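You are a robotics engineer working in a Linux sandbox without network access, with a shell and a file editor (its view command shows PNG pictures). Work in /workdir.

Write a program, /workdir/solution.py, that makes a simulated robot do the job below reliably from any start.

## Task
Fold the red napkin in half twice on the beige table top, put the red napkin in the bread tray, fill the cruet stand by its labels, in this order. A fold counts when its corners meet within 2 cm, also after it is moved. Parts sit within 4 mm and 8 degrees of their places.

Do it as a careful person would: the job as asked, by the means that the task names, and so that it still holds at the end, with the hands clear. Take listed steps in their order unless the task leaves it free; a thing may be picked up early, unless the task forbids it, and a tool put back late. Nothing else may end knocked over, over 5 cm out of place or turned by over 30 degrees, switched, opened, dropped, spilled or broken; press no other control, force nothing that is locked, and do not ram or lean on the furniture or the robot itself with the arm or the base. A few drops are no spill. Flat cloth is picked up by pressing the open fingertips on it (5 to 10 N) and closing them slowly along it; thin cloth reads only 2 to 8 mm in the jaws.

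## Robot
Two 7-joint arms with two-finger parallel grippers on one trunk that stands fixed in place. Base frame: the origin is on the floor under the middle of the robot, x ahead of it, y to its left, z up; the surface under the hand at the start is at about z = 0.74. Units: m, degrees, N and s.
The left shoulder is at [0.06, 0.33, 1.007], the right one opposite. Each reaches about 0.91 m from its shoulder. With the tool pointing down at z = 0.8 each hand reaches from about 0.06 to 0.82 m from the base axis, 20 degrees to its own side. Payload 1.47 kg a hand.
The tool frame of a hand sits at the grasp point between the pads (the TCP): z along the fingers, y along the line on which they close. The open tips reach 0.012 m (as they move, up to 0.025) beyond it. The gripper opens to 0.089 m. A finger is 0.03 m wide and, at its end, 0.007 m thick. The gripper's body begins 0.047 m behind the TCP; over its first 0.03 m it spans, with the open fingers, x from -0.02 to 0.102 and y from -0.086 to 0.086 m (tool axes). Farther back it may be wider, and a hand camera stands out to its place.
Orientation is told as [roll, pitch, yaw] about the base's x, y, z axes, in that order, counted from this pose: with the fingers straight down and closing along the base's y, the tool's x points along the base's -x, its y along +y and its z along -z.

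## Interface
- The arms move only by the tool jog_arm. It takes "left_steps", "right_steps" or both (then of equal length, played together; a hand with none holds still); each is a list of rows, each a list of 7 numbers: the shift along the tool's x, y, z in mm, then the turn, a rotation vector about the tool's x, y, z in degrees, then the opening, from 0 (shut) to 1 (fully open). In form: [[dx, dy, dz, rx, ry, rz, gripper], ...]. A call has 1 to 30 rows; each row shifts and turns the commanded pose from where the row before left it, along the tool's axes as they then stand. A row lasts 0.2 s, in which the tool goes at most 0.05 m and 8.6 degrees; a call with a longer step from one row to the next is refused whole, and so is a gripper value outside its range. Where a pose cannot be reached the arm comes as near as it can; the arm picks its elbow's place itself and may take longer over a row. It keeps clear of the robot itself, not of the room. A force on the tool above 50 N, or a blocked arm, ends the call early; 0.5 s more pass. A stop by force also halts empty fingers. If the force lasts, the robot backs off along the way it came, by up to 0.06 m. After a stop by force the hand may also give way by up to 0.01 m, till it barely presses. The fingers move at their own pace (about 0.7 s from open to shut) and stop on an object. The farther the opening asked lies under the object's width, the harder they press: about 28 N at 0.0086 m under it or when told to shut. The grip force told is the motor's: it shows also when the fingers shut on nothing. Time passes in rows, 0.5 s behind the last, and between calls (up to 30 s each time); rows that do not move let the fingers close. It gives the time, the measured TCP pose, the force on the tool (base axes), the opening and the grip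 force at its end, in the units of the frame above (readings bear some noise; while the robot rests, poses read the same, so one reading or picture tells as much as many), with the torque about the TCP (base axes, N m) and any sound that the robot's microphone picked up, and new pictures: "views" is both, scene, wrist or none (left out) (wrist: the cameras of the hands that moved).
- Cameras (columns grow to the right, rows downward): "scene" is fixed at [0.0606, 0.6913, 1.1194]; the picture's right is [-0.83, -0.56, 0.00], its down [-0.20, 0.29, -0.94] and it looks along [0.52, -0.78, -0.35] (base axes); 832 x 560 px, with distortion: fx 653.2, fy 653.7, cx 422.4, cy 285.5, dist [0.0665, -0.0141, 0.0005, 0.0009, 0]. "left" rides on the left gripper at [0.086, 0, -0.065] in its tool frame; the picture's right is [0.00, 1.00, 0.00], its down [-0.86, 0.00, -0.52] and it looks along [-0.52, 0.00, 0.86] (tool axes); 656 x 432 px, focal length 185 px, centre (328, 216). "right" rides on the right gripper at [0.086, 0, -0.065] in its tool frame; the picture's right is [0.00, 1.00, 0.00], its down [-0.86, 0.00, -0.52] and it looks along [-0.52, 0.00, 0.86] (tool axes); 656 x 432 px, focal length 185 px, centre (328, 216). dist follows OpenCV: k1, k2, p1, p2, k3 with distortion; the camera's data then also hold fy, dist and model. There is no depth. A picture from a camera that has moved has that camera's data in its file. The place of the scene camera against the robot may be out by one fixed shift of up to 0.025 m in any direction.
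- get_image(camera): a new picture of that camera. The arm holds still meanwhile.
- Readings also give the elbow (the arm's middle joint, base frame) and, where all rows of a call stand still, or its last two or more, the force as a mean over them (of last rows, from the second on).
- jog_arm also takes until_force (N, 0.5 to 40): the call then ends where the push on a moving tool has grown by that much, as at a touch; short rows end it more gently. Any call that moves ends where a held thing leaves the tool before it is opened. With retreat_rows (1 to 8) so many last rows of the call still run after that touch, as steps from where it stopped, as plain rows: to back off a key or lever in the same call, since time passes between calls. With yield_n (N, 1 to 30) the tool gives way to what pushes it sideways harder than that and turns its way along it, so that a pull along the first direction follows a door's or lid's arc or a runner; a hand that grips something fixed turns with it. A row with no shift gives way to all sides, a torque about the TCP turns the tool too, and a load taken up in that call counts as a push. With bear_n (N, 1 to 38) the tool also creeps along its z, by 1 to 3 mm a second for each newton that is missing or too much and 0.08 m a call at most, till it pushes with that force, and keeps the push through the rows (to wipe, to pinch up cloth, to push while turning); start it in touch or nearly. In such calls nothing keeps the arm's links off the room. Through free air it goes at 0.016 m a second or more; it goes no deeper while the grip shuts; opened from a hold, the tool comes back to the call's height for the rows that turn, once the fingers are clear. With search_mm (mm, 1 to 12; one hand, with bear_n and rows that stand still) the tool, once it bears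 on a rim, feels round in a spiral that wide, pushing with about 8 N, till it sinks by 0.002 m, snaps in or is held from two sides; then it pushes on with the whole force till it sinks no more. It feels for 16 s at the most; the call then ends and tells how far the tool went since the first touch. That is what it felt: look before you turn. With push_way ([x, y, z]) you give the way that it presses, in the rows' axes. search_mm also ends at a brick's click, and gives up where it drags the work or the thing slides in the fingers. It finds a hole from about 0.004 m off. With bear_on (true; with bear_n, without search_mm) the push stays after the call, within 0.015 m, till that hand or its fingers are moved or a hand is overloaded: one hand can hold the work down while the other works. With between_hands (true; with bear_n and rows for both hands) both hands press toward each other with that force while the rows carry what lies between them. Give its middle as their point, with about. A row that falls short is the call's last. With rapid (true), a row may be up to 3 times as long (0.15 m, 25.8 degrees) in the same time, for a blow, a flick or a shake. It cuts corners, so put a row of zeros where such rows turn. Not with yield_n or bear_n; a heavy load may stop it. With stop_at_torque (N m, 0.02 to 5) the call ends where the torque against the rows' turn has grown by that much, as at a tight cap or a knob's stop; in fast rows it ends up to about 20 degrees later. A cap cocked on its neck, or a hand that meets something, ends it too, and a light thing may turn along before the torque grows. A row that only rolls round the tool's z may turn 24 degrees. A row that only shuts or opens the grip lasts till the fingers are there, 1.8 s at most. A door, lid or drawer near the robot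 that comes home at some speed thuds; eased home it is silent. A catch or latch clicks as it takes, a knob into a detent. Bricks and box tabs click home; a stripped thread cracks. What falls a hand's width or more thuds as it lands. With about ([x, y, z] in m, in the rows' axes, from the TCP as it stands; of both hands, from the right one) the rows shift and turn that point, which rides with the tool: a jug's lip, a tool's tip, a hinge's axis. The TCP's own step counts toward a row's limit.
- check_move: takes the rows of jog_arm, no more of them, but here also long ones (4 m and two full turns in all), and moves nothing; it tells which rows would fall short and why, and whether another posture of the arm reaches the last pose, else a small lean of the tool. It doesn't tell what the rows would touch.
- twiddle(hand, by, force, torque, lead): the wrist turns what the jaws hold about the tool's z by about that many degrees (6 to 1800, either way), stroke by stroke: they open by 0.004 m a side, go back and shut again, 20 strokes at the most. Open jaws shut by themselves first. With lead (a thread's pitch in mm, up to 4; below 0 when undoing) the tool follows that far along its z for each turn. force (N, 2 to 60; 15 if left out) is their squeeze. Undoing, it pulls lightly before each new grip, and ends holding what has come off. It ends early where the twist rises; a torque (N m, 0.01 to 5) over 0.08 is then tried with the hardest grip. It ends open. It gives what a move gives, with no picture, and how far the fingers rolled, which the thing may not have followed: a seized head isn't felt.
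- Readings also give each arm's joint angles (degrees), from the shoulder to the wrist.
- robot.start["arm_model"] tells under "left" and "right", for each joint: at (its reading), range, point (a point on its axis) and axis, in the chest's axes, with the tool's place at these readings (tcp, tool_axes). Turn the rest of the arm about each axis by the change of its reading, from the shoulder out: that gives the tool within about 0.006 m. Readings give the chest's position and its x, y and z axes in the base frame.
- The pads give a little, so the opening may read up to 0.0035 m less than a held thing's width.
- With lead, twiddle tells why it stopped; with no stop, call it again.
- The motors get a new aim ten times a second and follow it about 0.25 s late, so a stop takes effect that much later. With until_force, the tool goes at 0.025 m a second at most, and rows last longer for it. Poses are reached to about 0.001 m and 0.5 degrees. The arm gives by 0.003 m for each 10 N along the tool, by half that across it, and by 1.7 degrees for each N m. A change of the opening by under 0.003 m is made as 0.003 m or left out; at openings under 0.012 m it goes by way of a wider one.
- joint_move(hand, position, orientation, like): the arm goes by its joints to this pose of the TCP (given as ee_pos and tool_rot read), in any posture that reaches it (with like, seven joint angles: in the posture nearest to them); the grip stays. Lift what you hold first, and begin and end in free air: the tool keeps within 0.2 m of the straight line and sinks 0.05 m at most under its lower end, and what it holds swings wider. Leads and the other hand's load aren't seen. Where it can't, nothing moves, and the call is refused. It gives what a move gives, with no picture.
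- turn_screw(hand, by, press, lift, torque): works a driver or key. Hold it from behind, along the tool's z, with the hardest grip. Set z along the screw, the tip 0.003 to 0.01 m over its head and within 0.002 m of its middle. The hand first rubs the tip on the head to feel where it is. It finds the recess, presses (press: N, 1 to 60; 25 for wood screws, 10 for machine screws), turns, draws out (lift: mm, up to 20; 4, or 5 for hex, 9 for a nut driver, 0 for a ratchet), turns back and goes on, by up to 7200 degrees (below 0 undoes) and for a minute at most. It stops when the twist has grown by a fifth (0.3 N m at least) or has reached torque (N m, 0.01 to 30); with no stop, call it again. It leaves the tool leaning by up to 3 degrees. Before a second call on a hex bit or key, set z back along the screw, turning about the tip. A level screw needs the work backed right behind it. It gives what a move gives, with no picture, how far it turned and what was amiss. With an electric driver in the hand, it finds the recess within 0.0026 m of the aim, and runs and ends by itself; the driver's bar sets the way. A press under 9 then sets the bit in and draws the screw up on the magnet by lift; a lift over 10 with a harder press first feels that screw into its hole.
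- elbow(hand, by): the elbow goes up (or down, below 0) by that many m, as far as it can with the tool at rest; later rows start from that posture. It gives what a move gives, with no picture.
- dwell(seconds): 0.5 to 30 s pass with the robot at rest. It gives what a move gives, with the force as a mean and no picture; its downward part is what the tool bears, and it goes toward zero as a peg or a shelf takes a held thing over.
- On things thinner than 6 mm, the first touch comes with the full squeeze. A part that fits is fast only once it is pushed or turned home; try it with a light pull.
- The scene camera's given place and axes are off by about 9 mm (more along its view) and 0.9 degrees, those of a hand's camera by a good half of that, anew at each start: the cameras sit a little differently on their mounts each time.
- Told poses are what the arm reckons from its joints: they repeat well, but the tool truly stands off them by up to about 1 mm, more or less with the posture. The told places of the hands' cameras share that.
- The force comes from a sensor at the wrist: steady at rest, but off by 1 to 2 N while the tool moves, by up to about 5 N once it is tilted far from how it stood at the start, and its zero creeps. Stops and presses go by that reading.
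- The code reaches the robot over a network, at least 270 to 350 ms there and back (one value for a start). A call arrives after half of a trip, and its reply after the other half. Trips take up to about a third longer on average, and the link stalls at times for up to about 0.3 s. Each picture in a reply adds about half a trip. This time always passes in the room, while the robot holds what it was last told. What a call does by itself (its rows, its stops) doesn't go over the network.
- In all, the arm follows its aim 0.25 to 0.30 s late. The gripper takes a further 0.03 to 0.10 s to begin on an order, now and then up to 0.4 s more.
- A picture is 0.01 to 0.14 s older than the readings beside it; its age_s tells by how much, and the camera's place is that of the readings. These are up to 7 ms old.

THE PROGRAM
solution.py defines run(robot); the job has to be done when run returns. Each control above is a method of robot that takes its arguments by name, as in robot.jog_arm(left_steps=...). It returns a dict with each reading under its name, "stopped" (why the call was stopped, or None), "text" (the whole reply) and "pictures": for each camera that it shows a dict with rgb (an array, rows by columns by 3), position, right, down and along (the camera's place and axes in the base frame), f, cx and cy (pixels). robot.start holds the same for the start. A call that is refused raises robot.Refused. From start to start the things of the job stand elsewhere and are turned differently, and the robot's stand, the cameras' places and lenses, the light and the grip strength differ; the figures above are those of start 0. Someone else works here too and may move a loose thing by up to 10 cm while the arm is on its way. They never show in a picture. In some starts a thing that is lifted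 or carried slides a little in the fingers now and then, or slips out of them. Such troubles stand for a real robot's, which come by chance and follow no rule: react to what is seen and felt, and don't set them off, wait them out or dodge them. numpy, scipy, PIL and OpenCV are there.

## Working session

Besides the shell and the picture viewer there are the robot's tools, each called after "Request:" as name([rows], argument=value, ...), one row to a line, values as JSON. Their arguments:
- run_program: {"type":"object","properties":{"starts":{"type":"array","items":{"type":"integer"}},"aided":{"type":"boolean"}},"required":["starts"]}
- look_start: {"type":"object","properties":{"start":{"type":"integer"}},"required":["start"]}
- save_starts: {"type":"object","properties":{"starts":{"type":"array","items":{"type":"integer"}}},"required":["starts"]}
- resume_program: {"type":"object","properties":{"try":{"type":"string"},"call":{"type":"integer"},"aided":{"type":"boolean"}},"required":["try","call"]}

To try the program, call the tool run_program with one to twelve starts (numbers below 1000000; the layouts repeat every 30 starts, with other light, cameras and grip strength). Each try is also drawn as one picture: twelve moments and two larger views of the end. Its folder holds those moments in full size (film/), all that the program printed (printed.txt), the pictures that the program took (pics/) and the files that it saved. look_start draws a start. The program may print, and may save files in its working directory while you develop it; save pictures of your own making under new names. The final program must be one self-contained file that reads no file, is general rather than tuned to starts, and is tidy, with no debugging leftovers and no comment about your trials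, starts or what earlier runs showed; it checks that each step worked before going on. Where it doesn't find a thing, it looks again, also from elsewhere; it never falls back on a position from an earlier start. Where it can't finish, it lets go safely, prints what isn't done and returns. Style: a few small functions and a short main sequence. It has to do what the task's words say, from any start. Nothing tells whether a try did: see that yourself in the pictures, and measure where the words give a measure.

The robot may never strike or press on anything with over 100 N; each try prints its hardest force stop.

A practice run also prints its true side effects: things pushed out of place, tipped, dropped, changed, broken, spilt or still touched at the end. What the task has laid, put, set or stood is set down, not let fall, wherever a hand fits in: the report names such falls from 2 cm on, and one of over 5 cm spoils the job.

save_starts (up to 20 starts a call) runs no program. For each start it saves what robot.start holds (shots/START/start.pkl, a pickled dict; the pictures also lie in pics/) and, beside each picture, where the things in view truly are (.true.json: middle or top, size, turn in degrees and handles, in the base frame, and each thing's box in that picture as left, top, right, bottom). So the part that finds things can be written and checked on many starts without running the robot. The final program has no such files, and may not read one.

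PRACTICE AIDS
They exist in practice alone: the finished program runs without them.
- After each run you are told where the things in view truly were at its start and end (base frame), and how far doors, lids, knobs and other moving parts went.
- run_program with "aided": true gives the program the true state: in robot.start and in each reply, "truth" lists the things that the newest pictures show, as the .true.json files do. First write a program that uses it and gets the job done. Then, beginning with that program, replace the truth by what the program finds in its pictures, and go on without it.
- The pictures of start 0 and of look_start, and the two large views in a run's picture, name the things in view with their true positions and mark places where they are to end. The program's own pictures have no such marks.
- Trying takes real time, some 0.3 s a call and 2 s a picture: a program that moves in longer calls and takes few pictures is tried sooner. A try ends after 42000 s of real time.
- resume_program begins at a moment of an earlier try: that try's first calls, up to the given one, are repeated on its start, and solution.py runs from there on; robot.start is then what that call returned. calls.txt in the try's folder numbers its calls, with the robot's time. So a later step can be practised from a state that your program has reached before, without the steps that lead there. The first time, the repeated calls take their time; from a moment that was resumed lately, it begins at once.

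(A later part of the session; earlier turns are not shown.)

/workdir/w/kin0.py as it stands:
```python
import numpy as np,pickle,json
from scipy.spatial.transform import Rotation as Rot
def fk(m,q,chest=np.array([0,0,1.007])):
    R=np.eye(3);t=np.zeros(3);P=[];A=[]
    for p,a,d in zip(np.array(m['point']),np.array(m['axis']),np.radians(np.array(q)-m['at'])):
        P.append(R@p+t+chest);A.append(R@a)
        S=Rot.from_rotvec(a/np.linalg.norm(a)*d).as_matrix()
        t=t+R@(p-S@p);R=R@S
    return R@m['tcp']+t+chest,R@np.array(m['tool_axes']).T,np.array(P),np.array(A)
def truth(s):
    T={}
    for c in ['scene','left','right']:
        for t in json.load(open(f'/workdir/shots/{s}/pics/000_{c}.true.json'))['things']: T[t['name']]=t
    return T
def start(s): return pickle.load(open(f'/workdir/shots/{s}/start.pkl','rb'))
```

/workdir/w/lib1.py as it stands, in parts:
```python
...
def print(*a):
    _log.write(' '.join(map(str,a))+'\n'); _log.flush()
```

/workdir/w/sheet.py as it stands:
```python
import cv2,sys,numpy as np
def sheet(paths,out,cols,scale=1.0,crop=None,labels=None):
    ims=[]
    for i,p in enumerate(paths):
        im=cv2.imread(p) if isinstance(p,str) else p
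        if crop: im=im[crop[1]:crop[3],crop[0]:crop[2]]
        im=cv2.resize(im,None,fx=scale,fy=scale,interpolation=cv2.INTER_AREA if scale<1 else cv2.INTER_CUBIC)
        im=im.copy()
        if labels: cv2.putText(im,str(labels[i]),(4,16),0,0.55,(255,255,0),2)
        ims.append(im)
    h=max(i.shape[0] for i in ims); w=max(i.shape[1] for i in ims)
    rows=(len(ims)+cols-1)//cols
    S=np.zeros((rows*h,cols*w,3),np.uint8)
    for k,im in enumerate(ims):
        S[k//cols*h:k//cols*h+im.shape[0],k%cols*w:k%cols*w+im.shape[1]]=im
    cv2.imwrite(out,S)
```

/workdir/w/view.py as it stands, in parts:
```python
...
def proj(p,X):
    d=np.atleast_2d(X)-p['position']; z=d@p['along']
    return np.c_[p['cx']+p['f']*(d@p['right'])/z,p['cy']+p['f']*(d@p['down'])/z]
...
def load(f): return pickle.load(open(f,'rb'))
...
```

View /workdir/w/a.jpg

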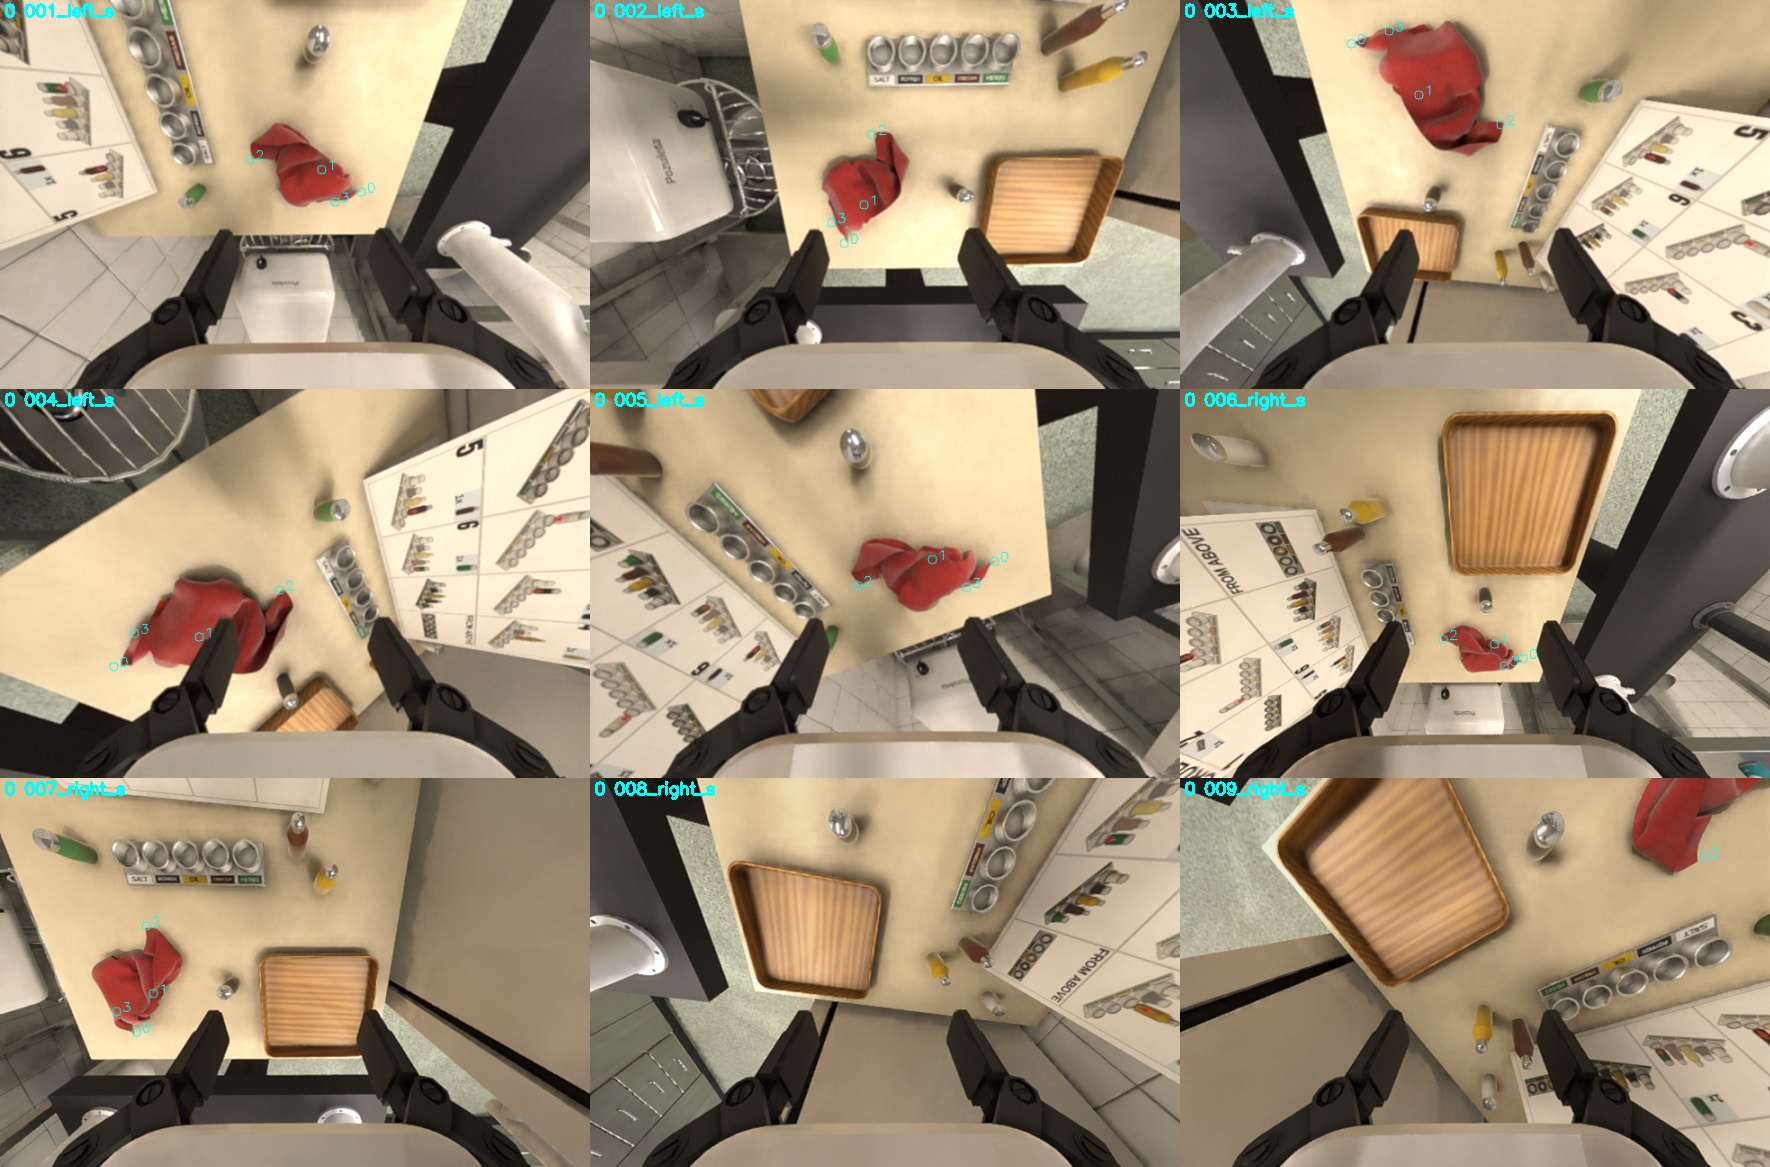

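```bash
cd /workdir; python3 w/view.py 4 0.75 '004_start[12][0598]' 'T:*left_heap' '*scene_tent' 'T:*left_tri' '*right_tri'; for s in 10 15 19 28; do tail -n 14 runs/004_start$s/printed.txt | cut -c1-200 | grep -E "taut|tent|tri"; done; python3 - <<'E'
import sys;sys.path.insert(0,'w')
from kin0 import *
for s in range(30):
    T=truth(s); t=np.array(T['beige table top']['top'][:2])
    print(s,t,' '.join(f"{k[:3]}({v['centre'][0]-t[0]:.2f},{v['centre'][1]-t[1]:.2f})" for k,v in T.items() if k.split()[0] in('salt','pepper','oil','vinegar','herb','bread')))
E
```

```text
taut t53.7 wall489 right [  0.516  -0.021   1.058 -89.     -0.021   1.2  ] F [0.2, 6.9, -0.2] w 0.0036
taut t53.7 wall489 left [ 0.521  0.317  1.06  89.4   -0.016 -1.5  ] F [-0.4, -7.1, 0.3] w 0.002
tent own [[0.521, 0.305, 1.047], [0.528, 0.178, 0.794], [0.488, -0.088, 0.947], [0.5, 0.071, 0.963]] open 0.11 top 1.05
tri own [[0.318, 0.334, 0.746], [0.539, 0.17, 0.746], [0.392, -0.08, 0.743], [0.274, 0.069, 0.741]] open 0.55 top 0.781
taut t52.1 wall467 right [  0.517   0.018   1.057 -89.6     0.097   0.501] F [-0.4, 3.1, -0.1] w 0.002
taut t52.1 wall467 left [ 0.521  0.375  1.06  90.     0.    -0.6  ] F [-0.3, -3.6, -0.6] w 0.0015
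tent own [[0.521, 0.367, 1.054], [0.497, 0.165, 0.954], [0.528, -0.02, 1.011], [0.514, 0.237, 0.813]] open 0.17 top 1.062
tri own [[0.324, 0.121, 0.77], [0.312, 0.16, 0.759], [0.358, -0.013, 0.748], [0.45, 0.293, 0.741]] open 0.26 top 0.795
taut t54.4 wall481 right [  0.463  -0.06    1.063 -88.706   0.359   1.809] F [0.1, 10.0, -0.4] w 0.0029
taut t54.4 wall481 left [ 0.469  0.263  1.063 89.209  0.472 -2.007] F [-0.3, -10.0, 0.6] w 0.0014
tent own [[0.469, 0.253, 1.048], [0.489, 0.103, 0.824], [0.465, -0.079, 1.036], [0.449, 0.029, 0.958]] open 0.14 top 1.067
tri own [[0.291, 0.279, 0.741], [0.483, 0.104, 0.75], [0.296, -0.076, 0.762], [0.339, 0.033, 0.741]] open 0.47 top 0.796
0 [ 0.66 -0.05] sal(0.18,-0.28) pep(-0.18,-0.02) oil(0.02,-0.20) vin(0.07,-0.16) her(0.07,0.22) bre(-0.23,-0.20)
1 [0.66 0.  ] sal(-0.05,0.00) pep(-0.06,-0.17) oil(0.07,-0.16) vin(-0.04,-0.09) her(0.09,0.20) bre(-0.22,-0.19)
2 [0.61 0.05] sal(-0.00,-0.30) pep(-0.00,-0.14) oil(0.07,-0.22) vin(0.12,-0.16) her(0.09,0.23) bre(-0.21,-0.14)
3 [ 0.66 -0.05] sal(-0.10,-0.04) pep(0.06,-0.30) oil(0.01,-0.21) vin(0.03,-0.14) her(-0.05,0.20) bre(-0.20,-0.21)
4 [0.66 0.  ] sal(0.02,-0.22) pep(0.13,-0.12) oil(0.01,-0.28) vin(-0.02,-0.14) her(-0.04,0.28) bre(-0.24,-0.20)
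5 [ 0.71 -0.05] sal(-0.06,-0.31) pep(-0.02,-0.21) oil(0.05,-0.22) vin(0.01,-0.14) her(-0.04,0.01) bre(-0.19,-0.15)
6 [ 0.66 -0.05] sal(-0.04,-0.27) pep(0.02,-0.18) oil(0.08,-0.14) vin(-0.03,-0.01) her(-0.11,0.28) bre(-0.22,-0.18)
7 [ 0.66 -0.05] sal(-0.04,0.03) pep(-0.04,-0.08) oil(0.05,-0.22) vin(0.11,-0.17) her(0.09,0.25) bre(-0.21,-0.20)
8 [ 0.66 -0.05] sal(-0.06,-0.09) pep(0.05,-0.30) oil(0.12,-0.32) vin(0.07,-0.15) her(0.02,0.24) bre(-0.22,-0.20)
9 [0.66 0.  ] sal(0.02,-0.17) pep(0.08,-0.28) oil(-0.02,-0.26) vin(-0.12,-0.03) her(-0.04,0.19) bre(-0.22,-0.20)
10 [0.66 0.  ] sal(0.08,-0.17) pep(0.05,-0.26) oil(-0.04,-0.28) vin(0.01,-0.13) her(-0.02,0.32) bre(-0.24,-0.20)
11 [ 0.61 -0.05] sal(0.06,-0.31) pep(0.10,-0.24) oil(0.02,-0.21) vin(0.04,-0.15) her(-0.04,0.10) bre(-0.17,-0.20)
12 [ 0.71 -0.05] sal(-0.03,-0.04) pep(-0.03,0.07) oil(0.03,-0.17) vin(-0.04,-0.15) her(0.05,0.22) bre(-0.20,-0.22)
13 [0.56 0.  ] sal(-0.05,-0.04) pep(0.10,-0.13) oil(0.04,-0.28) vin(0.04,-0.16) her(-0.03,0.28) bre(-0.14,-0.21)
14 [0.56 0.  ] sal(0.10,-0.31) pep(-0.06,-0.04) oil(0.02,-0.14) vin(0.09,-0.18) her(0.01,0.25) bre(-0.18,-0.21)
15 [0.66 0.05] sal(-0.01,-0.29) pep(-0.04,-0.05) oil(0.06,-0.26) vin(0.01,-0.14) her(0.07,0.21) bre(-0.23,-0.20)
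16 [0.56 0.  ] sal(-0.04,-0.23) pep(-0.04,-0.15) oil(0.05,-0.27) vin(0.06,-0.20) her(-0.07,0.30) bre(-0.23,-0.18)
17 [0.71 0.05] sal(-0.03,-0.00) pep(-0.03,-0.06) oil(-0.05,-0.31) vin(0.00,-0.16) her(-0.01,0.21)
18 [ 0.61 -0.05] sal(0.05,-0.24) pep(0.02,0.21) oil(0.02,-0.32) vin(0.05,-0.15) her(-0.10,0.26) bre(-0.20,-0.19)
19 [ 0.61 -0.05] sal(-0.03,-0.30) pep(-0.04,-0.18) oil(0.03,-0.26) vin(0.04,-0.20) her(0.13,0.12) bre(-0.22,-0.17)
20 [0.56 0.  ] sal(0.07,-0.18) pep(-0.05,-0.22) oil(0.04,-0.29) vin(-0.04,-0.02) her(0.10,0.29)
21 [0.66 0.  ] sal(0.14,-0.28) pep(0.08,-0.21) oil(-0.01,-0.23) vin(-0.01,-0.15) her(-0.06,-0.00) bre(-0.23,-0.16)
22 [0.71 0.1 ] sal(0.01,-0.25) pep(-0.07,-0.02) oil(-0.07,-0.20) vin(-0.04,-0.12) her(-0.03,0.26) bre(-0.24,-0.13)
23 [0.61 0.  ] sal(0.00,-0.20) pep(-0.00,-0.28) oil(0.08,-0.16) vin(-0.06,-0.01) her(0.08,0.22) bre(-0.22,-0.18)
24 [ 0.71 -0.05] sal(-0.04,-0.07) pep(-0.04,0.02) oil(-0.03,-0.29) vin(-0.04,-0.20) her(0.02,0.22) bre(-0.23,-0.21)
25 [ 0.61 -0.05] sal(0.02,-0.13) pep(-0.03,0.08) oil(0.09,-0.20) vin(-0.06,-0.05) her(0.12,-0.05) bre(-0.23,-0.18)
26 [0.66 0.  ] sal(0.08,-0.13) pep(0.13,-0.03) oil(0.05,-0.29) vin(-0.02,-0.12) her(-0.02,0.12) bre(-0.24,-0.18)Traceback (most recent call last):
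  File "<stdin>", line 4, in <module>
KeyError: 'beige table top'
```

View /workdir/w/a.jpg

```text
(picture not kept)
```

```bash
cd /workdir; cat w/sheet.py; cat w/cal.py | head -70; cat > w/f1.py <<'E'
import sys,glob;sys.path.insert(0,'w')
from view import *
from scipy.spatial.transform import Rotation as Rot
R0=np.diag([-1.,1,-1])
ims=[];lab=[]
for s in (0,10,13,20):
  for h in ('left','right'):
    D=[load(f) for f in sorted(glob.glob(f'runs/006_start{s}/shot_*_{h}_s.pkl'))]
    M=np.max([d['pic']['rgb'] for d in D],0); p=D[0]['pic']; l=D[0]['last']
    R=Rot.from_euler('xyz',l[h+'_tool_rot'],degrees=True).as_matrix()@R0; t=np.array(l[h+'_ee_pos'])
    print(s,h,M.shape,p['f'],p['cx'],p['cy'],np.round(R.T@(p['position']-t),4),np.round(R.T@p['along'],3),l[h+'_grip_width'],[k for k in p if k!='rgb'] if s==0 else '')
    w=l[h+'_grip_width']
    X=np.array([[x,sg*y,z] for sg in(-1,1) for x in(-.015,.015) for y in(w/2,w/2+.007) for z in(.012,-.02)])
    uv=proj(p,t+X@R.T); k=4
    c=proj(p,t)[0]; r=p['f']*1.0; x0,y0=int(c[0]-r),int(c[1]-.35*r)
    im=cv2.resize(M[y0:y0+int(.9*r),x0:x0+int(2*r),::-1],None,fx=k,fy=k,interpolation=cv2.INTER_CUBIC)
    im=(255*(im/255.)**.6).astype(np.uint8)
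    for u in uv: cv2.circle(im,tuple(int(a) for a in((u-[x0,y0]+.5)*k)),3,(0,0,255),-1)
    ims.append(cv2.resize(im,(1100,495)));lab.append(f'{s}{h}')
sheet(ims,'w/a.jpg',2,0.8,labels=lab)
E
python3 w/f1.py
```

```text
import cv2,sys,numpy as np
def sheet(paths,out,cols,scale=1.0,crop=None,labels=None):
    ims=[]
    for i,p in enumerate(paths):
        im=cv2.imread(p) if isinstance(p,str) else p
        if crop: im=im[crop[1]:crop[3],crop[0]:crop[2]]
        im=cv2.resize(im,None,fx=scale,fy=scale,interpolation=cv2.INTER_AREA if scale<1 else cv2.INTER_CUBIC)
        im=im.copy()
        if labels: cv2.putText(im,str(labels[i]),(4,16),0,0.55,(255,255,0),2)
        ims.append(im)
    h=max(i.shape[0] for i in ims); w=max(i.shape[1] for i in ims)
    rows=(len(ims)+cols-1)//cols
    S=np.zeros((rows*h,cols*w,3),np.uint8)
    for k,im in enumerate(ims):
        S[k//cols*h:k//cols*h+im.shape[0],k%cols*w:k%cols*w+im.shape[1]]=im
    cv2.imwrite(out,S)
import sys,glob,time; sys.path.insert(0,'/workdir/w')
from view import *
from scipy.spatial.transform import Rotation as Rot
from scipy.optimize import least_squares
np.set_printoptions(precision=2,suppress=True,linewidth=160)
def axes(p): return np.c_[p['right'],p['down'],p['along']]
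def feats(p,res=0.0015):
    c=p['position']; x1,y1=c[0]+.45,c[1]+.45
    im=topdown(p,x1-.9,x1,y1-.9,y1,res)
    valid=np.zeros(p['rgb'].shape,np.uint8); valid[3:250,3:-3]=255
    m=topdown(dict(p,rgb=valid),x1-.9,x1,y1-.9,y1,res)[...,0]
    k,d=cv2.SIFT_create(1500,contrastThreshold=0.015).detectAndCompute(cv2.cvtColor(im,cv2.COLOR_RGB2GRAY),cv2.erode(m,np.ones((9,9))))
    uv=np.array([a.pt for a in k])-0.25
    X=np.c_[x1-uv[:,1]*res,y1-uv[:,0]*res,np.full(len(uv),0.741)]
    r=(X-c)@axes(p); return r/np.linalg.norm(r,axis=1)[:,None],d
def fix(p,x):
    A=axes(p); B=A@Rot.from_rotvec(x[3:]).as_matrix()
    return dict(p,position=p['position']+A@x[:3],right=B[:,0],down=B[:,1],along=B[:,2])
def calibrate(pics,verbose=False):
    F=[feats(p) for p in pics]; pairs=[]
    for i in range(len(pics)):
        for j in range(i):
            M=[(a.queryIdx,a.trainIdx) for a,b in cv2.BFMatcher().knnMatch(F[i][1],F[j][1],k=2) if a.distance<0.7*b.distance]
            if len(M)>5: M=np.array(M); pairs.append((i,j,F[i][0][M[:,0]],F[j][0][M[:,1]]))
    def res(x):
        Q=[fix(p,x) for p in pics]; out=[]
        for i,j,a,b in pairs:
            a=a@axes(Q[i]).T; b=b@axes(Q[j]).T; t=Q[i]['position']-Q[j]['position']
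            out.append(185*(np.cross(a,b)@t)/np.sqrt((np.cross(a,t)**2).sum(1)+(np.cross(b,t)**2).sum(1)))
        return np.concatenate(out)
    x=np.zeros(6)
    for s in (4,1.5,0.5):
        x=least_squares(lambda x:np.r_[res(x),x/np.r_[[.003]*3,[.006]*3]*0.5],x,loss='cauchy',f_scale=s,x_scale=0.003).x
    r=res(x)
    if verbose: print(len(r),(abs(r)<1).sum(),np.median(abs(r)).round(2),np.median(abs(res(x*0))).round(2),x[:3]*1000,np.degrees(x[3:]))
    return x
if __name__=='__main__':
  for run in sorted(glob.glob('/workdir/runs/006*')):
    for h in ('left','right'):
        pics=[load(f)['pic'] for f in sorted(glob.glob(f'{run}/shot_*{h}*'))]
        t=time.time(); print(run[-7:],h,end=' '); x=calibrate(pics,True)
        y=calibrate(pics[-5:][:3]); print('      3 views diff',(y-x)[:3]*1000,np.degrees((y-x)[3:]))
        np.save(f'{run}/cal_{h}.npy',x)
0 left (432, 656, 3) 184.6 328.0 216.0 [ 0.0851 -0.0005 -0.0642] [-0.516 -0.     0.856] 0.0887 ['position', 'right', 'down', 'along', 'f', 'cx', 'cy', 'age_s']
0 right (432, 656, 3) 184.6 328.0 216.0 [ 0.086   0.0011 -0.065 ] [-0.516  0.     0.857] 0.0887 ['position', 'right', 'down', 'along', 'f', 'cx', 'cy', 'age_s']
10 left (432, 656, 3) 184.6 328.0 216.0 [ 0.0856 -0.     -0.0644] [-0.515 -0.001  0.857] 0.0888 
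10 right (432, 656, 3) 184.6 328.0 216.0 [ 0.0866  0.0007 -0.0649] [-0.516 -0.002  0.857] 0.0888 
13 left (432, 656, 3) 184.6 328.0 216.0 [ 0.0866  0.0002 -0.0642] [-0.518  0.     0.856] 0.0888 
13 right (432, 656, 3) 184.6 328.0 216.0 [ 0.0868 -0.0001 -0.065 ] [-0.519 -0.004  0.855] 0.0888 
20 left (432, 656, 3) 184.6 328.0 216.0 [ 0.0858  0.0007 -0.0646] [-0.516  0.     0.857] 0.0888 
20 right (432, 656, 3) 184.6 328.0 216.0 [ 0.0871 -0.0001 -0.0654] [-0.518 -0.004  0.855] 0.0888 
```

View /workdir/w/a.jpg

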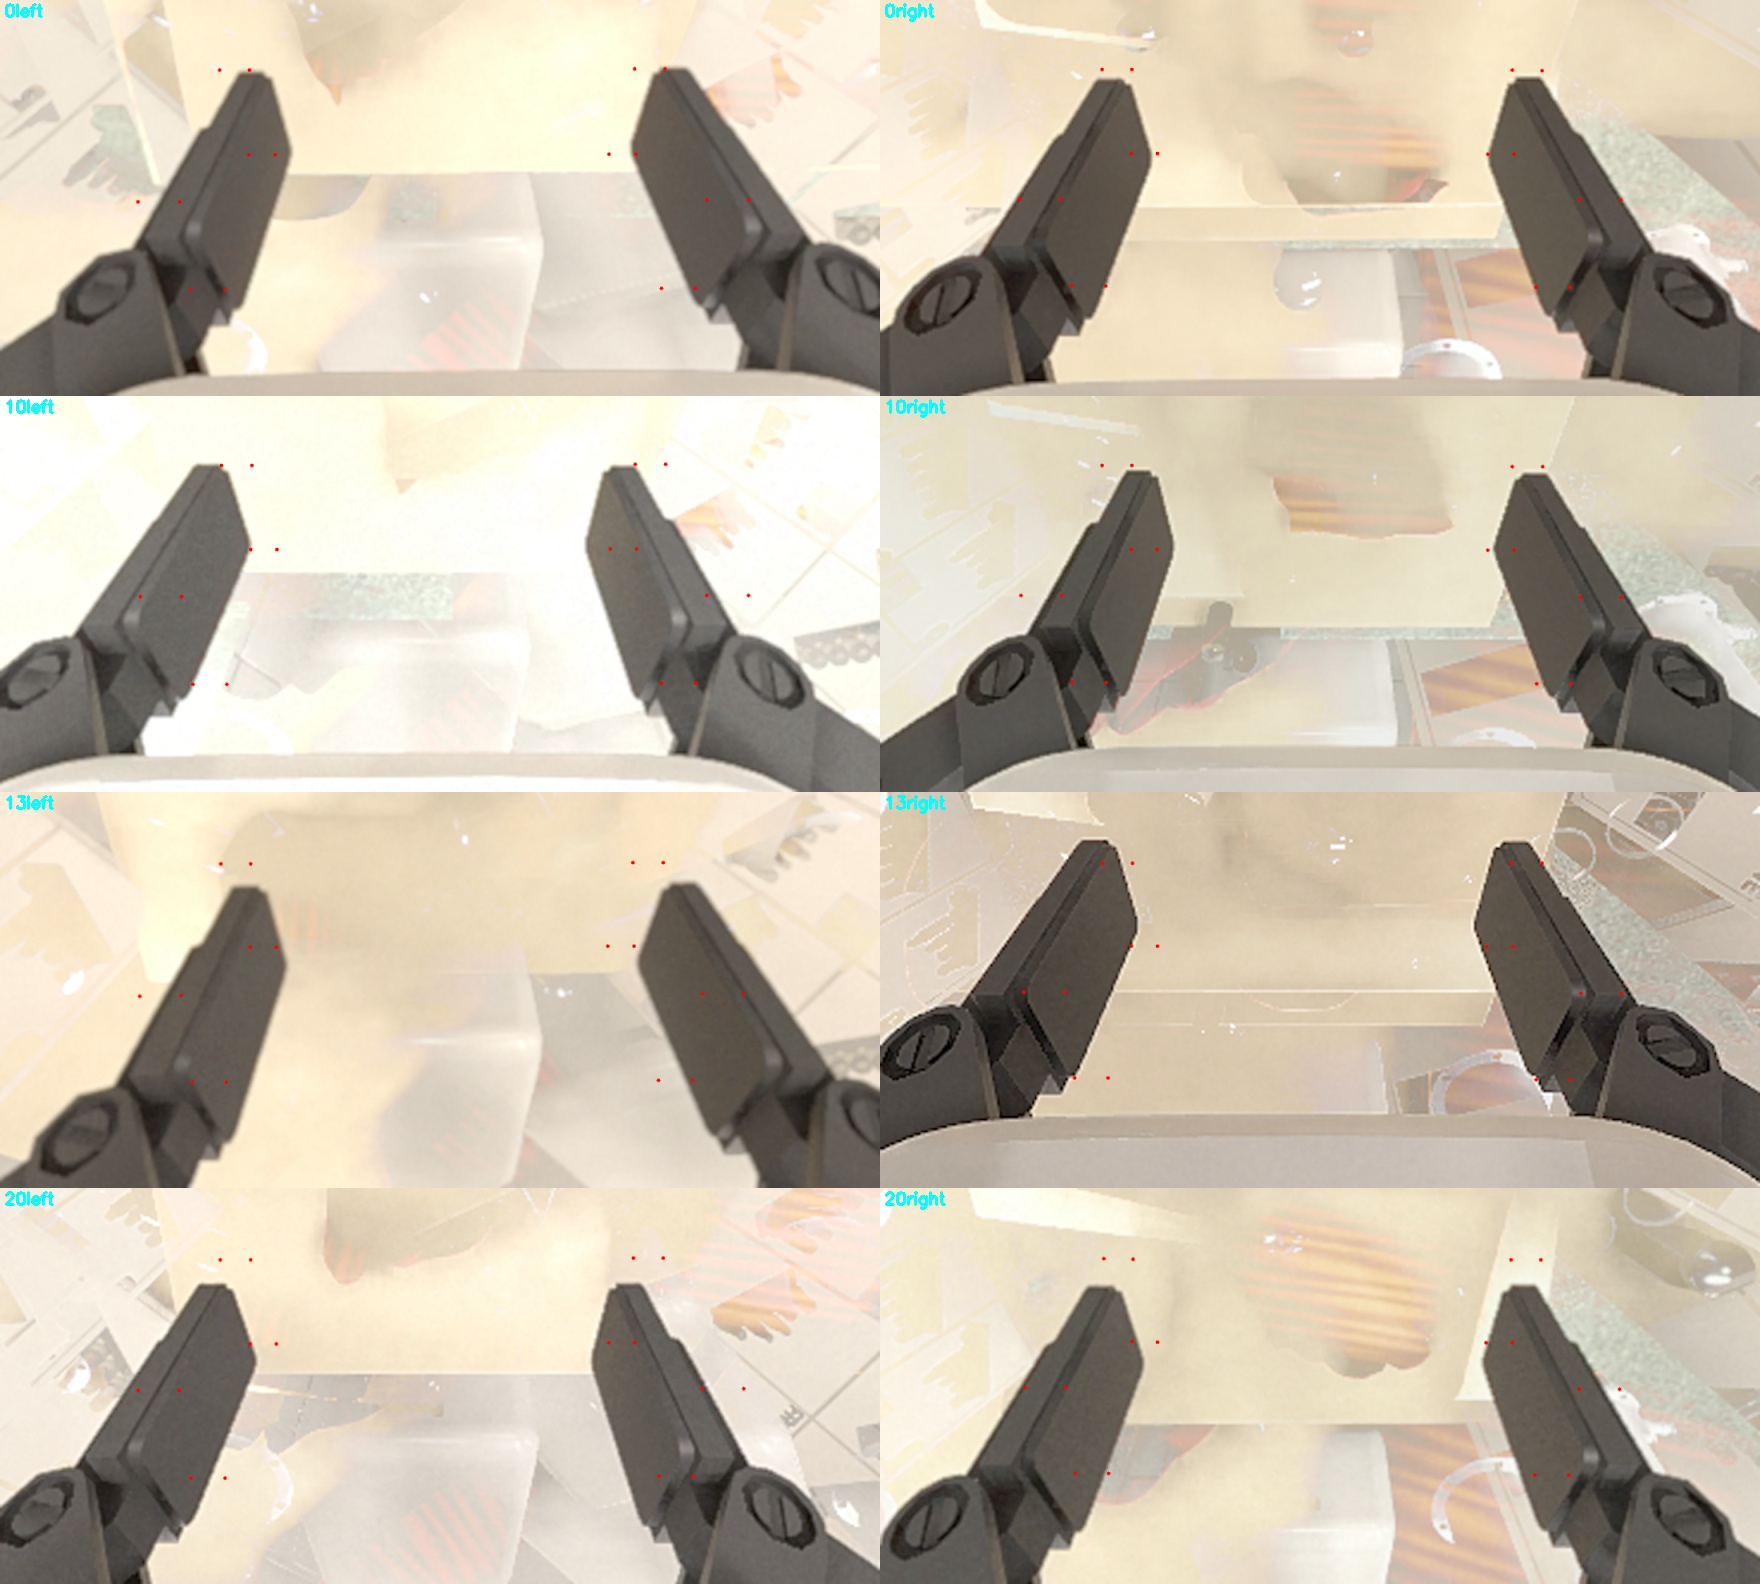

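```bash
cd /workdir; cat > w/f2.py <<'E'
import sys,glob;sys.path.insert(0,'w')
from view import *
from kin0 import start
import cal
from scipy.spatial.transform import Rotation as Rot
from scipy.ndimage import map_coordinates as mc
from scipy.optimize import least_squares
np.set_printoptions(precision=2,suppress=True,linewidth=160)
print({(start(s)['pictures'][h]['rgb'].shape,start(s)['pictures'][h]['f']) for s in range(30) for h in('left','right')})
# nominal camera in tool frame
C0=np.array([.086,0,-.065]); a=np.radians(31.1); A0=np.array([[0,1,0],[-np.cos(a),0,-np.sin(a)],[-np.sin(a),0,np.cos(a)]]).T
def segs(m):
    xa,xb,yi,yo,yo2,zt,zt2,xs,zs=m/1000; w=.0444
    return [((xa,w+.0052,zt),(xa,w+.003,zt)),((.010,w+yi,zt2),(-.010,w+yi,zt2)),((-xb,w+yi,.007),(-xb,w+yi,-.018)),((xa,w+yo2,-.018),(xa,w+yo2,-.004)),((xa,w+yo,.003),(xa,w+yo,.009)),((xs,.004,zs),(xs,.022,zs))]
def pts(m):
    P=[];Q=[]
    for sg in(1,-1):
        for a,b in segs(m):
            a=np.array(a)*[1,sg,1];b=np.array(b)*[1,sg,1]
            for t in np.linspace(0,1,5): P.append(a+t*(b-a)); Q.append((b-a)*sg*.01)
    return np.array(P),np.array(Q)
def pr(X,x):
    d=(X-C0-x[:3])@(A0@Rot.from_rotvec(x[3:]).as_matrix()); return d[:,:2]/d[:,2:]*184.6+[328,216]
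def normals(P,Q,x):
    t=pr(P+Q,x)-pr(P,x); t/=np.linalg.norm(t,axis=1)[:,None]; n=np.c_[-t[:,1],t[:,0]]
    n[25:30]=n[55:60]=[0,-1]; return n
def samp(G,uv): return mc(G,[uv[...,1],uv[...,0]],order=1)
m0=np.array([15,15,1,7,8.5,12,12,37.5,-47.])
def edges(G,m):
    P,Q=pts(m); n=normals(P,Q,np.zeros(6)); g=np.arange(-.012,.0121,.0015); use=np.r_[0:20,30:50]
    T=np.stack(np.meshgrid(g,g,g),-1).reshape(-1,3)
    uv=pr((P[use][None]-T[:,None]).reshape(-1,3),np.zeros(6)).reshape(len(T),-1,2); L=np.log(G+10)
    x=np.r_[T[np.argmax((samp(L,uv+1.5*n[use])-samp(L,uv-1.5*n[use])).sum(1))],0,0,0]
    for it in range(3):
        uv=pr(P,x); s=np.linspace(-3,3,25); pf=samp(G,uv[:,None]+s[None,:,None]*n[:,None]); d=np.abs(np.diff(pf,axis=1))**2+1e-6
        off=(d*(s[1:]+s[:-1])/2).sum(1)/d.sum(1); E=uv+off[:,None]*n
        x=least_squares(lambda x:np.r_[((pr(P,x)-E)*n).sum(1)[use],x/np.r_[[.004]*3,[.006]*3]*.5],x,loss='soft_l1',f_scale=.3,x_scale=.003).x
    return E,n,x
if __name__=='__main__':
  data=[];ims=[]
  for run in sorted(glob.glob('runs/006*')):
    for h in ('left','right'):
        D=[load(f) for f in sorted(glob.glob(f'{run}/shot_*_{h}_s.pkl'))]
        G=np.max([d['pic']['rgb'].mean(2) for d in D],0); E,n,x=edges(G,m0); data.append((E,n,x,run,h))
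        P,Q=pts(m0); r=((pr(P,x)-E)*n).sum(1).reshape(12,5).mean(1); xs=np.load(f'{run}/cal_{h}.npy')
        print(run[-7:],h[0],x[:3]*1000,np.degrees(x[3:]),'sift',A0@xs[:3]*1000,np.degrees(xs[3:]),r[:6])
        im=cv2.cvtColor(cv2.resize(G[230:400,200:460].astype(np.uint8),None,fx=4,fy=4),cv2.COLOR_GRAY2BGR)
        for u,e in zip(pr(P,x),E): cv2.circle(im,tuple(int(a) for a in((u-[200,230]+.5)*4)),2,(0,0,255),-1); cv2.circle(im,tuple(int(a) for a in((e-[200,230]+.5)*4)),2,(0,255,0),-1)
        ims.append(im)
  sheet(ims[:4],'w/a.jpg',2,0.8); pickle.dump(data,open('w/edges.pkl','wb'))
E
python3 w/f2.py
```

```text
{((432, 656, 3), 184.6)}
_start0 l [-0.   -5.04 -1.21] [ 0.39 -0.04  0.54] sift [-0.1  -3.29  0.42] [-0.48 -0.39  0.81] [ 0.19 -0.4   0.   -0.24 -2.02  1.08]
_start0 r [ 1.82  1.64 -1.73] [0.85 0.13 0.17] sift [ 0.89  1.01 -1.8 ] [0.49 0.44 0.09] [ 0.12 -0.24 -0.2  -1.45 -2.04 -0.59]
start10 l [ 1.2   5.38 -2.58] [ 0.62  0.42 -0.21] sift [ 0.42  4.78 -4.38] [ 0.37  0.61 -0.29] [ 0.26 -0.35 -0.08 -1.68 -1.71  0.26]
start10 r [ 6.23 -3.09 -6.08] [ 0.72  0.01 -0.37] sift [ 5.03 -3.56 -4.55] [ 0.    0.4  -0.42] [ 0.2  -0.26 -0.39 -1.29 -2.17  0.65]
start13 l [ 1.11 -4.82  3.26] [ 1.35 -0.    0.41] sift [ 2.09 -5.45  4.27] [-0.27  0.54  0.29] [ 0.2  -0.53  0.02 -0.24 -2.04 -0.15]
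start13 r [-3.78  2.96 -4.44] [ 0.42  0.22 -0.25] sift [-6.32  2.83 -5.19] [ 0.38  0.53 -0.29] [ 0.25 -0.32 -0.27 -1.43 -2.42  0.31]
start17 l [ 4.37 -0.21 -5.91] [ 1.04 -0.01 -0.01] sift [ 4.94  1.01 -7.23] [ 0.29 -0.21 -0.  ] [ 0.15 -0.22 -0.16 -1.23 -1.86  0.06]
start17 r [-1.44 -3.23  5.07] [ 0.54 -0.13  0.21] sift [ 1.14 -2.75  8.77] [-0.6  -0.17  0.1 ] [ 0.14 -0.26 -0.18 -0.4  -2.29  0.28]
start20 l [ 5.04  5.4  -0.64] [1.38 0.13 0.  ] sift [4.89 4.4  0.84] [ 0.2   0.22 -0.12] [ 0.22 -0.42 -0.33 -2.16 -2.15 -0.46]
start20 r [4.33 1.68 0.66] [1.38 0.09 0.11] sift [3.89 2.5  2.83] [0.09 0.13 0.09] [ 0.19 -0.42 -0.32 -1.55 -1.98 -0.68]
start22 l [0.64 0.26 1.22] [1.   0.15 0.15] sift [0.84 0.55 1.85] [-0.01  0.08  0.24] [ 0.18 -0.41 -0.32 -1.51 -2.49 -0.92]
start22 r [-3.43  3.17  3.29] [ 0.43  0.06 -0.07] sift [-0.63  2.45 -0.56] [-0.28  0.29 -0.21] [ 0.13 -0.17 -0.36 -1.3  -2.34 -0.41]
start25 l [-5.73  4.44 12.71] [ 0.09 -0.88 -0.17] sift [-9.71  1.03 16.07] [0.06 0.54 0.43] [-0.44  0.33 -0.22  0.2  -1.61 -3.08]
start25 r [ 4.06 -3.91 -9.51] [ 0.27 -0.03  0.07] sift [ 3.03 -2.94 -7.92] [-0.44 -0.16  0.13] [ 0.15 -0.27 -0.12 -0.56 -1.69  1.29]
start27 l [-5.2   1.4  -2.12] [0.21 0.16 0.26] sift [-5.21  1.07 -4.9 ] [-0.11  0.11  0.21] [ 0.12 -0.24 -0.09 -0.71 -2.04 -0.25]
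start27 r [-0.13  4.19  2.78] [0.65 0.1  0.03] sift [-0.32  4.32  3.14] [-0.32 -0.06  0.12] [ 0.16 -0.3  -0.25 -1.36 -1.85 -0.16]
_start5 l [ 0.53 -2.57 -2.65] [ 0.56 -0.    0.34] sift [-0.58 -1.43 -1.83] [-0.1  -0.3   0.44] [ 0.12 -0.21 -0.29 -0.88 -2.23 -0.36]
_start5 r [ 1.59 -2.1  -6.74] [ 0.46 -0.09 -0.64] sift [ 0.96 -1.89 -6.71] [-0.08 -0.14 -0.52] [ 0.19 -0.21 -0.24 -0.82 -1.93  0.52]
_start8 l [-3.25  2.19 -3.73] [ 0.48  0.09 -0.11] sift [-3.17  1.79 -2.53] [ 0.35  0.34 -0.27] [ 0.19 -0.3  -0.5  -1.28 -2.24 -0.6 ]
_start8 r [-6.55  0.47 -0.89] [0.18 0.4  0.04] sift [-7.64 -0.22 -1.07] [-0.4   0.83 -0.11] [ 0.17 -0.27 -0.13 -0.35 -2.18 -0.35]
```

View /workdir/w/a.jpg

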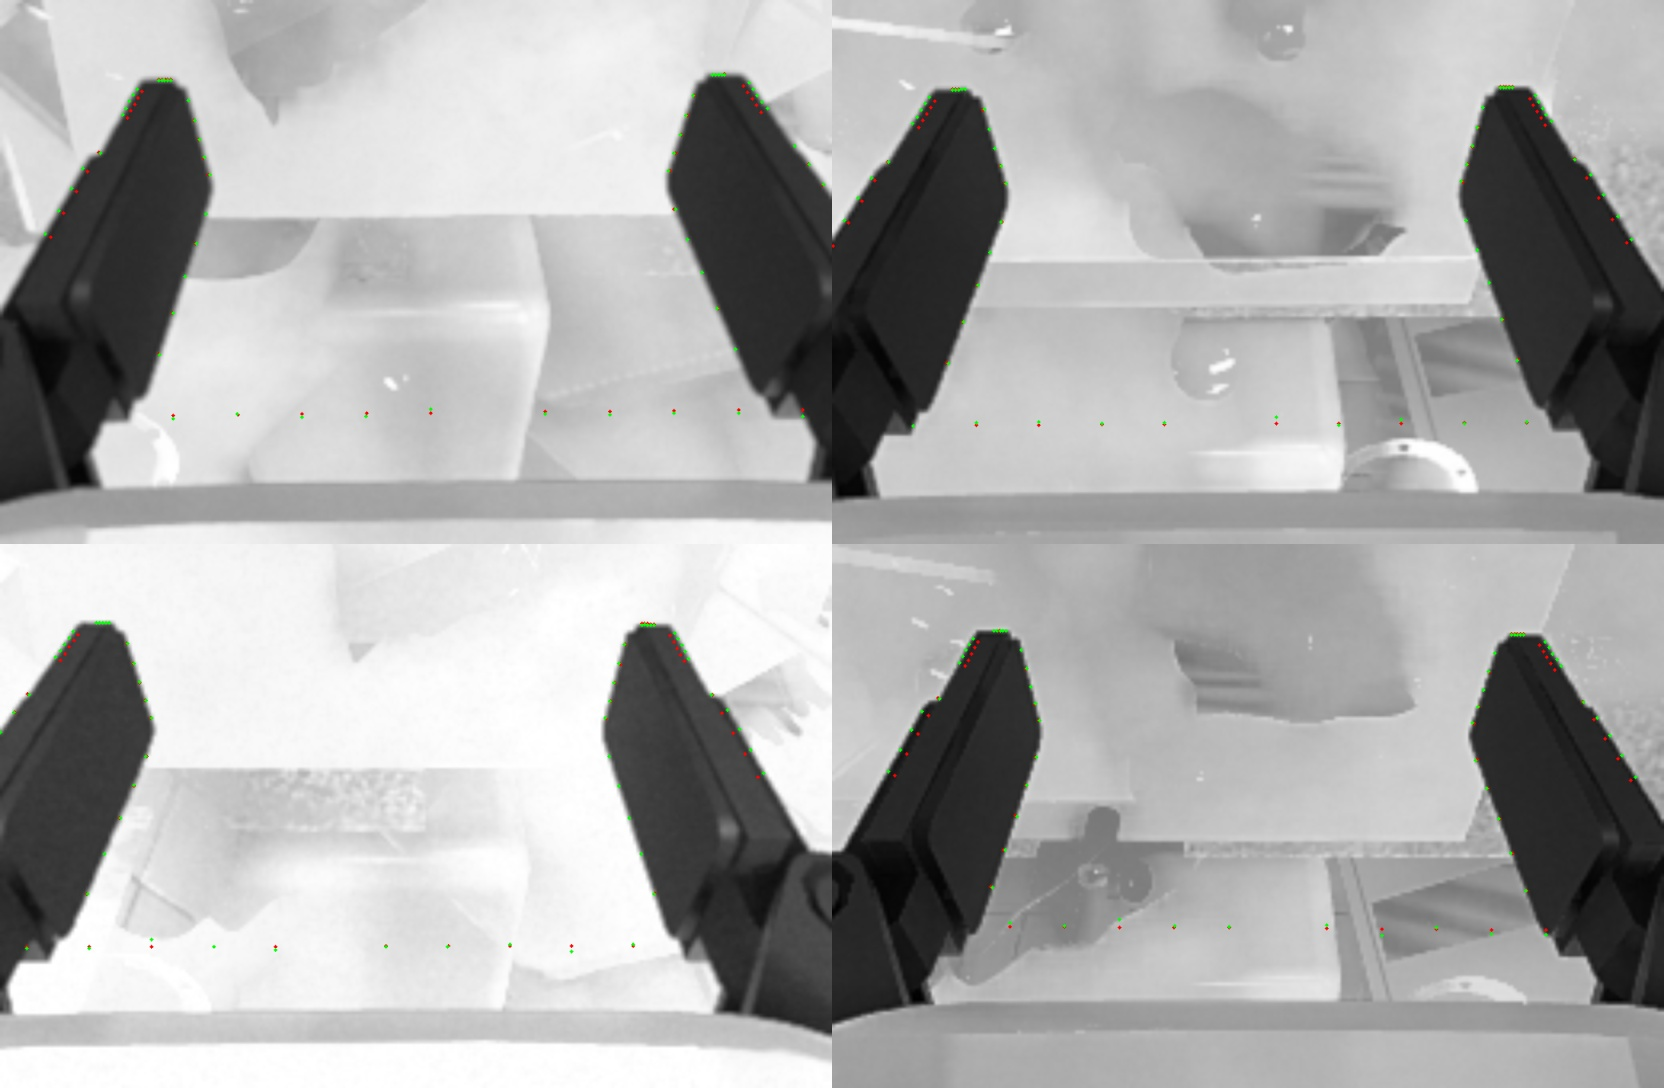

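```bash
cd /workdir; cat > w/f3.py <<'E'
import sys,glob;sys.path.insert(0,'w')
from view import *
import cal,os
from f2 import pr,samp,A0,C0,Rot,least_squares
def segs(m):
    xa,xb,yi,yo,yo2,zt,zt2,yi2,yo3=m/1000; w=.0444
    return [((xa,w+.0058,zt),(xa,w+.0036,zt)),((.010,w+yi2,zt2),(-.010,w+yi2,zt2)),((-xb,w+yi,.007),(-xb,w+yi,-.016)),((xa,w+yo3,-.018),(xa,w+yo2,-.005)),((xa,w+yo,.002),(xa,w+yo,.009))]
def pts(m):
    P=[];Q=[]
    for sg in(1,-1):
        for a,b in segs(m):
            a=np.array(a)*[1,sg,1];b=np.array(b)*[1,sg,1]
            for t in np.linspace(0,1,5): P.append(a+t*(b-a)); Q.append((b-a)*sg*.01)
    return np.array(P),np.array(Q)
def normals(P,Q,x):
    t=pr(P+Q,x)-pr(P,x); t/=np.linalg.norm(t,axis=1)[:,None]; return np.c_[-t[:,1],t[:,0]]
def edges(G,m):
    P,Q=pts(m); n=normals(P,Q,np.zeros(6)); g=np.arange(-.021,.0211,.0015)
    T=np.stack(np.meshgrid(g,g,g),-1).reshape(-1,3)
    uv=pr((P[None]-T[:,None]).reshape(-1,3),np.zeros(6)).reshape(len(T),-1,2); L=np.log(G+10)
    x=np.r_[T[np.argmax((samp(L,uv+1.5*n)-samp(L,uv-1.5*n)).sum(1))],0,0,0]
    for it in range(4):
        uv=pr(P,x); s=np.linspace(-3,3,25); pf=samp(G,uv[:,None]+s[None,:,None]*n[:,None]); d=np.maximum(np.diff(pf,axis=1),0)**2+1e-6
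        off=(d*(s[1:]+s[:-1])/2).sum(1)/d.sum(1); E=uv+off[:,None]*n
        x=least_squares(lambda x:np.r_[((pr(P,x)-E)*n).sum(1),x/np.r_[[.004]*3,[.006]*3]*.4],x,loss='soft_l1',f_scale=.3,x_scale=.003).x
    return E,n,x
m=np.array([15,15,1,8.2,9.2,12,12,1,9.2])
cams=[]
for run in sorted(glob.glob('runs/006*')):
    for h in ('left','right'):
        pics=[load(f)['pic'] for f in sorted(glob.glob(f'{run}/shot_*_{h}_s.pkl'))]
        cams.append(dict(name=run[-7:]+h[0],G=np.max([p['rgb'].mean(2) for p in pics],0),xs=np.load(f'{run}/cal_{h}.npy'),run=run,h=h))
for it in range(3):
    for c in cams: c['E'],c['n'],c['x']=edges(c['G'],m)
    XS=np.array([np.r_[A0@c['xs'][:3],c['xs'][3:]] for c in cams]); m0=m.copy()
    def res(v):
        P,Q=pts(v[:9]); X=v[9:].reshape(-1,6)*.001
        return np.concatenate([((pr(P,x)-c['E'])*c['n']).sum(1) for x,c in zip(X,cams)]+[((X-XS)/np.r_[.001,.001,.002,[.003]*3]*.3).ravel(),(X[:,3:]/.006*.3).ravel(),(v[:9]-m0)*.1])
    v=least_squares(res,np.r_[m,np.ravel([c['x'] for c in cams])*1000],loss='soft_l1',f_scale=.3,max_nfev=15).x; m=v[:9]; print(m)
P,Q=pts(m);D=[]
for c,xs in zip(cams,XS):
    E,n,x=edges(c['G'],m); r=((pr(P,x)-E)*n).sum(1); D.append(x-xs); np.save(f"{c['run']}/fin_{c['h']}.npy",x)
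    print(c['name'],x[:3]*1000,np.degrees(x[3:]),'d',(x-xs)[:3]*1000,np.degrees(x-xs)[3:],r.std().round(2))
print(np.mean(D,0)*1000,np.std(D,0)*1000)
E
python3 w/f3.py | tail -n 24
```

```text
[12.58 10.46 -1.68  9.2   9.99  9.88 11.73  2.6  10.24]
[12.53 20.63  2.9   9.11  9.52  9.9   8.41  0.61 10.3 ]
[12.8  11.93 -0.99  9.03  9.4   9.99 10.79  1.86 10.2 ]
_start0l [-0.43 -3.21 -3.4 ] [-0.19 -0.84  0.69] d [-0.33  0.09 -3.81] [ 0.29 -0.45 -0.12] 0.43
_start0r [ 1.22  1.1  -3.66] [0.24 0.36 0.13] d [ 0.33  0.09 -1.86] [-0.25 -0.08  0.04] 0.41
start10l [ 0.76  2.62 -4.98] [ 0.13  1.61 -0.45] d [ 0.34 -2.16 -0.6 ] [-0.24  0.99 -0.16] 0.46
start10r [ 5.3  -2.51 -8.15] [ 0.3  -0.24 -0.37] d [ 0.27  1.05 -3.6 ] [ 0.3  -0.64  0.05] 0.5
start13l [ 1.41 -3.98  2.32] [ 0.02 -0.38  0.48] d [-0.68  1.47 -1.96] [ 0.29 -0.92  0.18] 0.45
start13r [-3.45  1.44 -5.39] [-0.96  0.88 -0.33] d [ 2.86 -1.39 -0.2 ] [-1.34  0.35 -0.05] 0.38
start17l [ 3.53 -0.18 -8.37] [ 0.73 -0.03 -0.01] d [-1.41 -1.19 -1.14] [ 0.44  0.18 -0.01] 0.38
start17r [-1.54 -2.08  3.73] [-0.51 -0.67  0.33] d [-2.68  0.67 -5.04] [ 0.09 -0.5   0.23] 0.38
start20l [ 4.91  3.71 -1.95] [ 0.38  0.85 -0.15] d [ 0.03 -0.69 -2.79] [ 0.18  0.63 -0.03] 0.53
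start20r [ 4.27  1.42 -0.59] [0.34 0.21 0.1 ] d [ 0.37 -1.07 -3.42] [0.25 0.08 0.01] 0.43
start22l [0. 0. 0.] [ 0.  0. -0.] d [-0.84 -0.55 -1.85] [ 0.01 -0.08 -0.24] 0.81
start22r [-3.46  1.83  2.12] [-0.76  0.65 -0.19] d [-2.83 -0.62  2.68] [-0.47  0.36  0.02] 0.42
start25l [-8.2   0.28 14.81] [-2.2   0.55  0.43] d [ 1.52 -0.75 -1.26] [-2.26  0.01  0.  ] 0.41
start25r [  3.18  -2.67 -12.36] [ 0.1  -0.54  0.14] d [ 0.15  0.26 -4.44] [ 0.54 -0.38  0.01] 0.44
start27l [-4.8   0.89 -3.2 ] [-1.15  0.39  0.25] d [ 0.4  -0.18  1.69] [-1.04  0.28  0.04] 0.39
start27r [-0.39  3.19  1.1 ] [-0.18  0.56 -0.03] d [-0.07 -1.13 -2.04] [ 0.14  0.63 -0.15] 0.4
_start5l [ 0.05 -1.94 -4.5 ] [-0.14 -0.28  0.38] d [ 0.63 -0.5  -2.66] [-0.05  0.02 -0.07] 0.39
_start5r [ 0.97 -1.51 -8.85] [-0.08 -0.33 -0.63] d [ 0.02  0.38 -2.14] [-0.01 -0.19 -0.11] 0.39
_start8l [-3.24  1.18 -5.24] [-0.55  0.53 -0.17] d [-0.07 -0.61 -2.71] [-0.9   0.19  0.1 ] 0.36
_start8r [-5.39  0.4  -0.88] [-1.94  0.43  0.02] d [2.24 0.62 0.19] [-1.54 -0.4   0.13] 0.36
[ 0.01 -0.31 -1.85 -4.87  0.08 -0.1 ] [ 1.32  0.87  1.88 12.84  8.04  2.  ]
```

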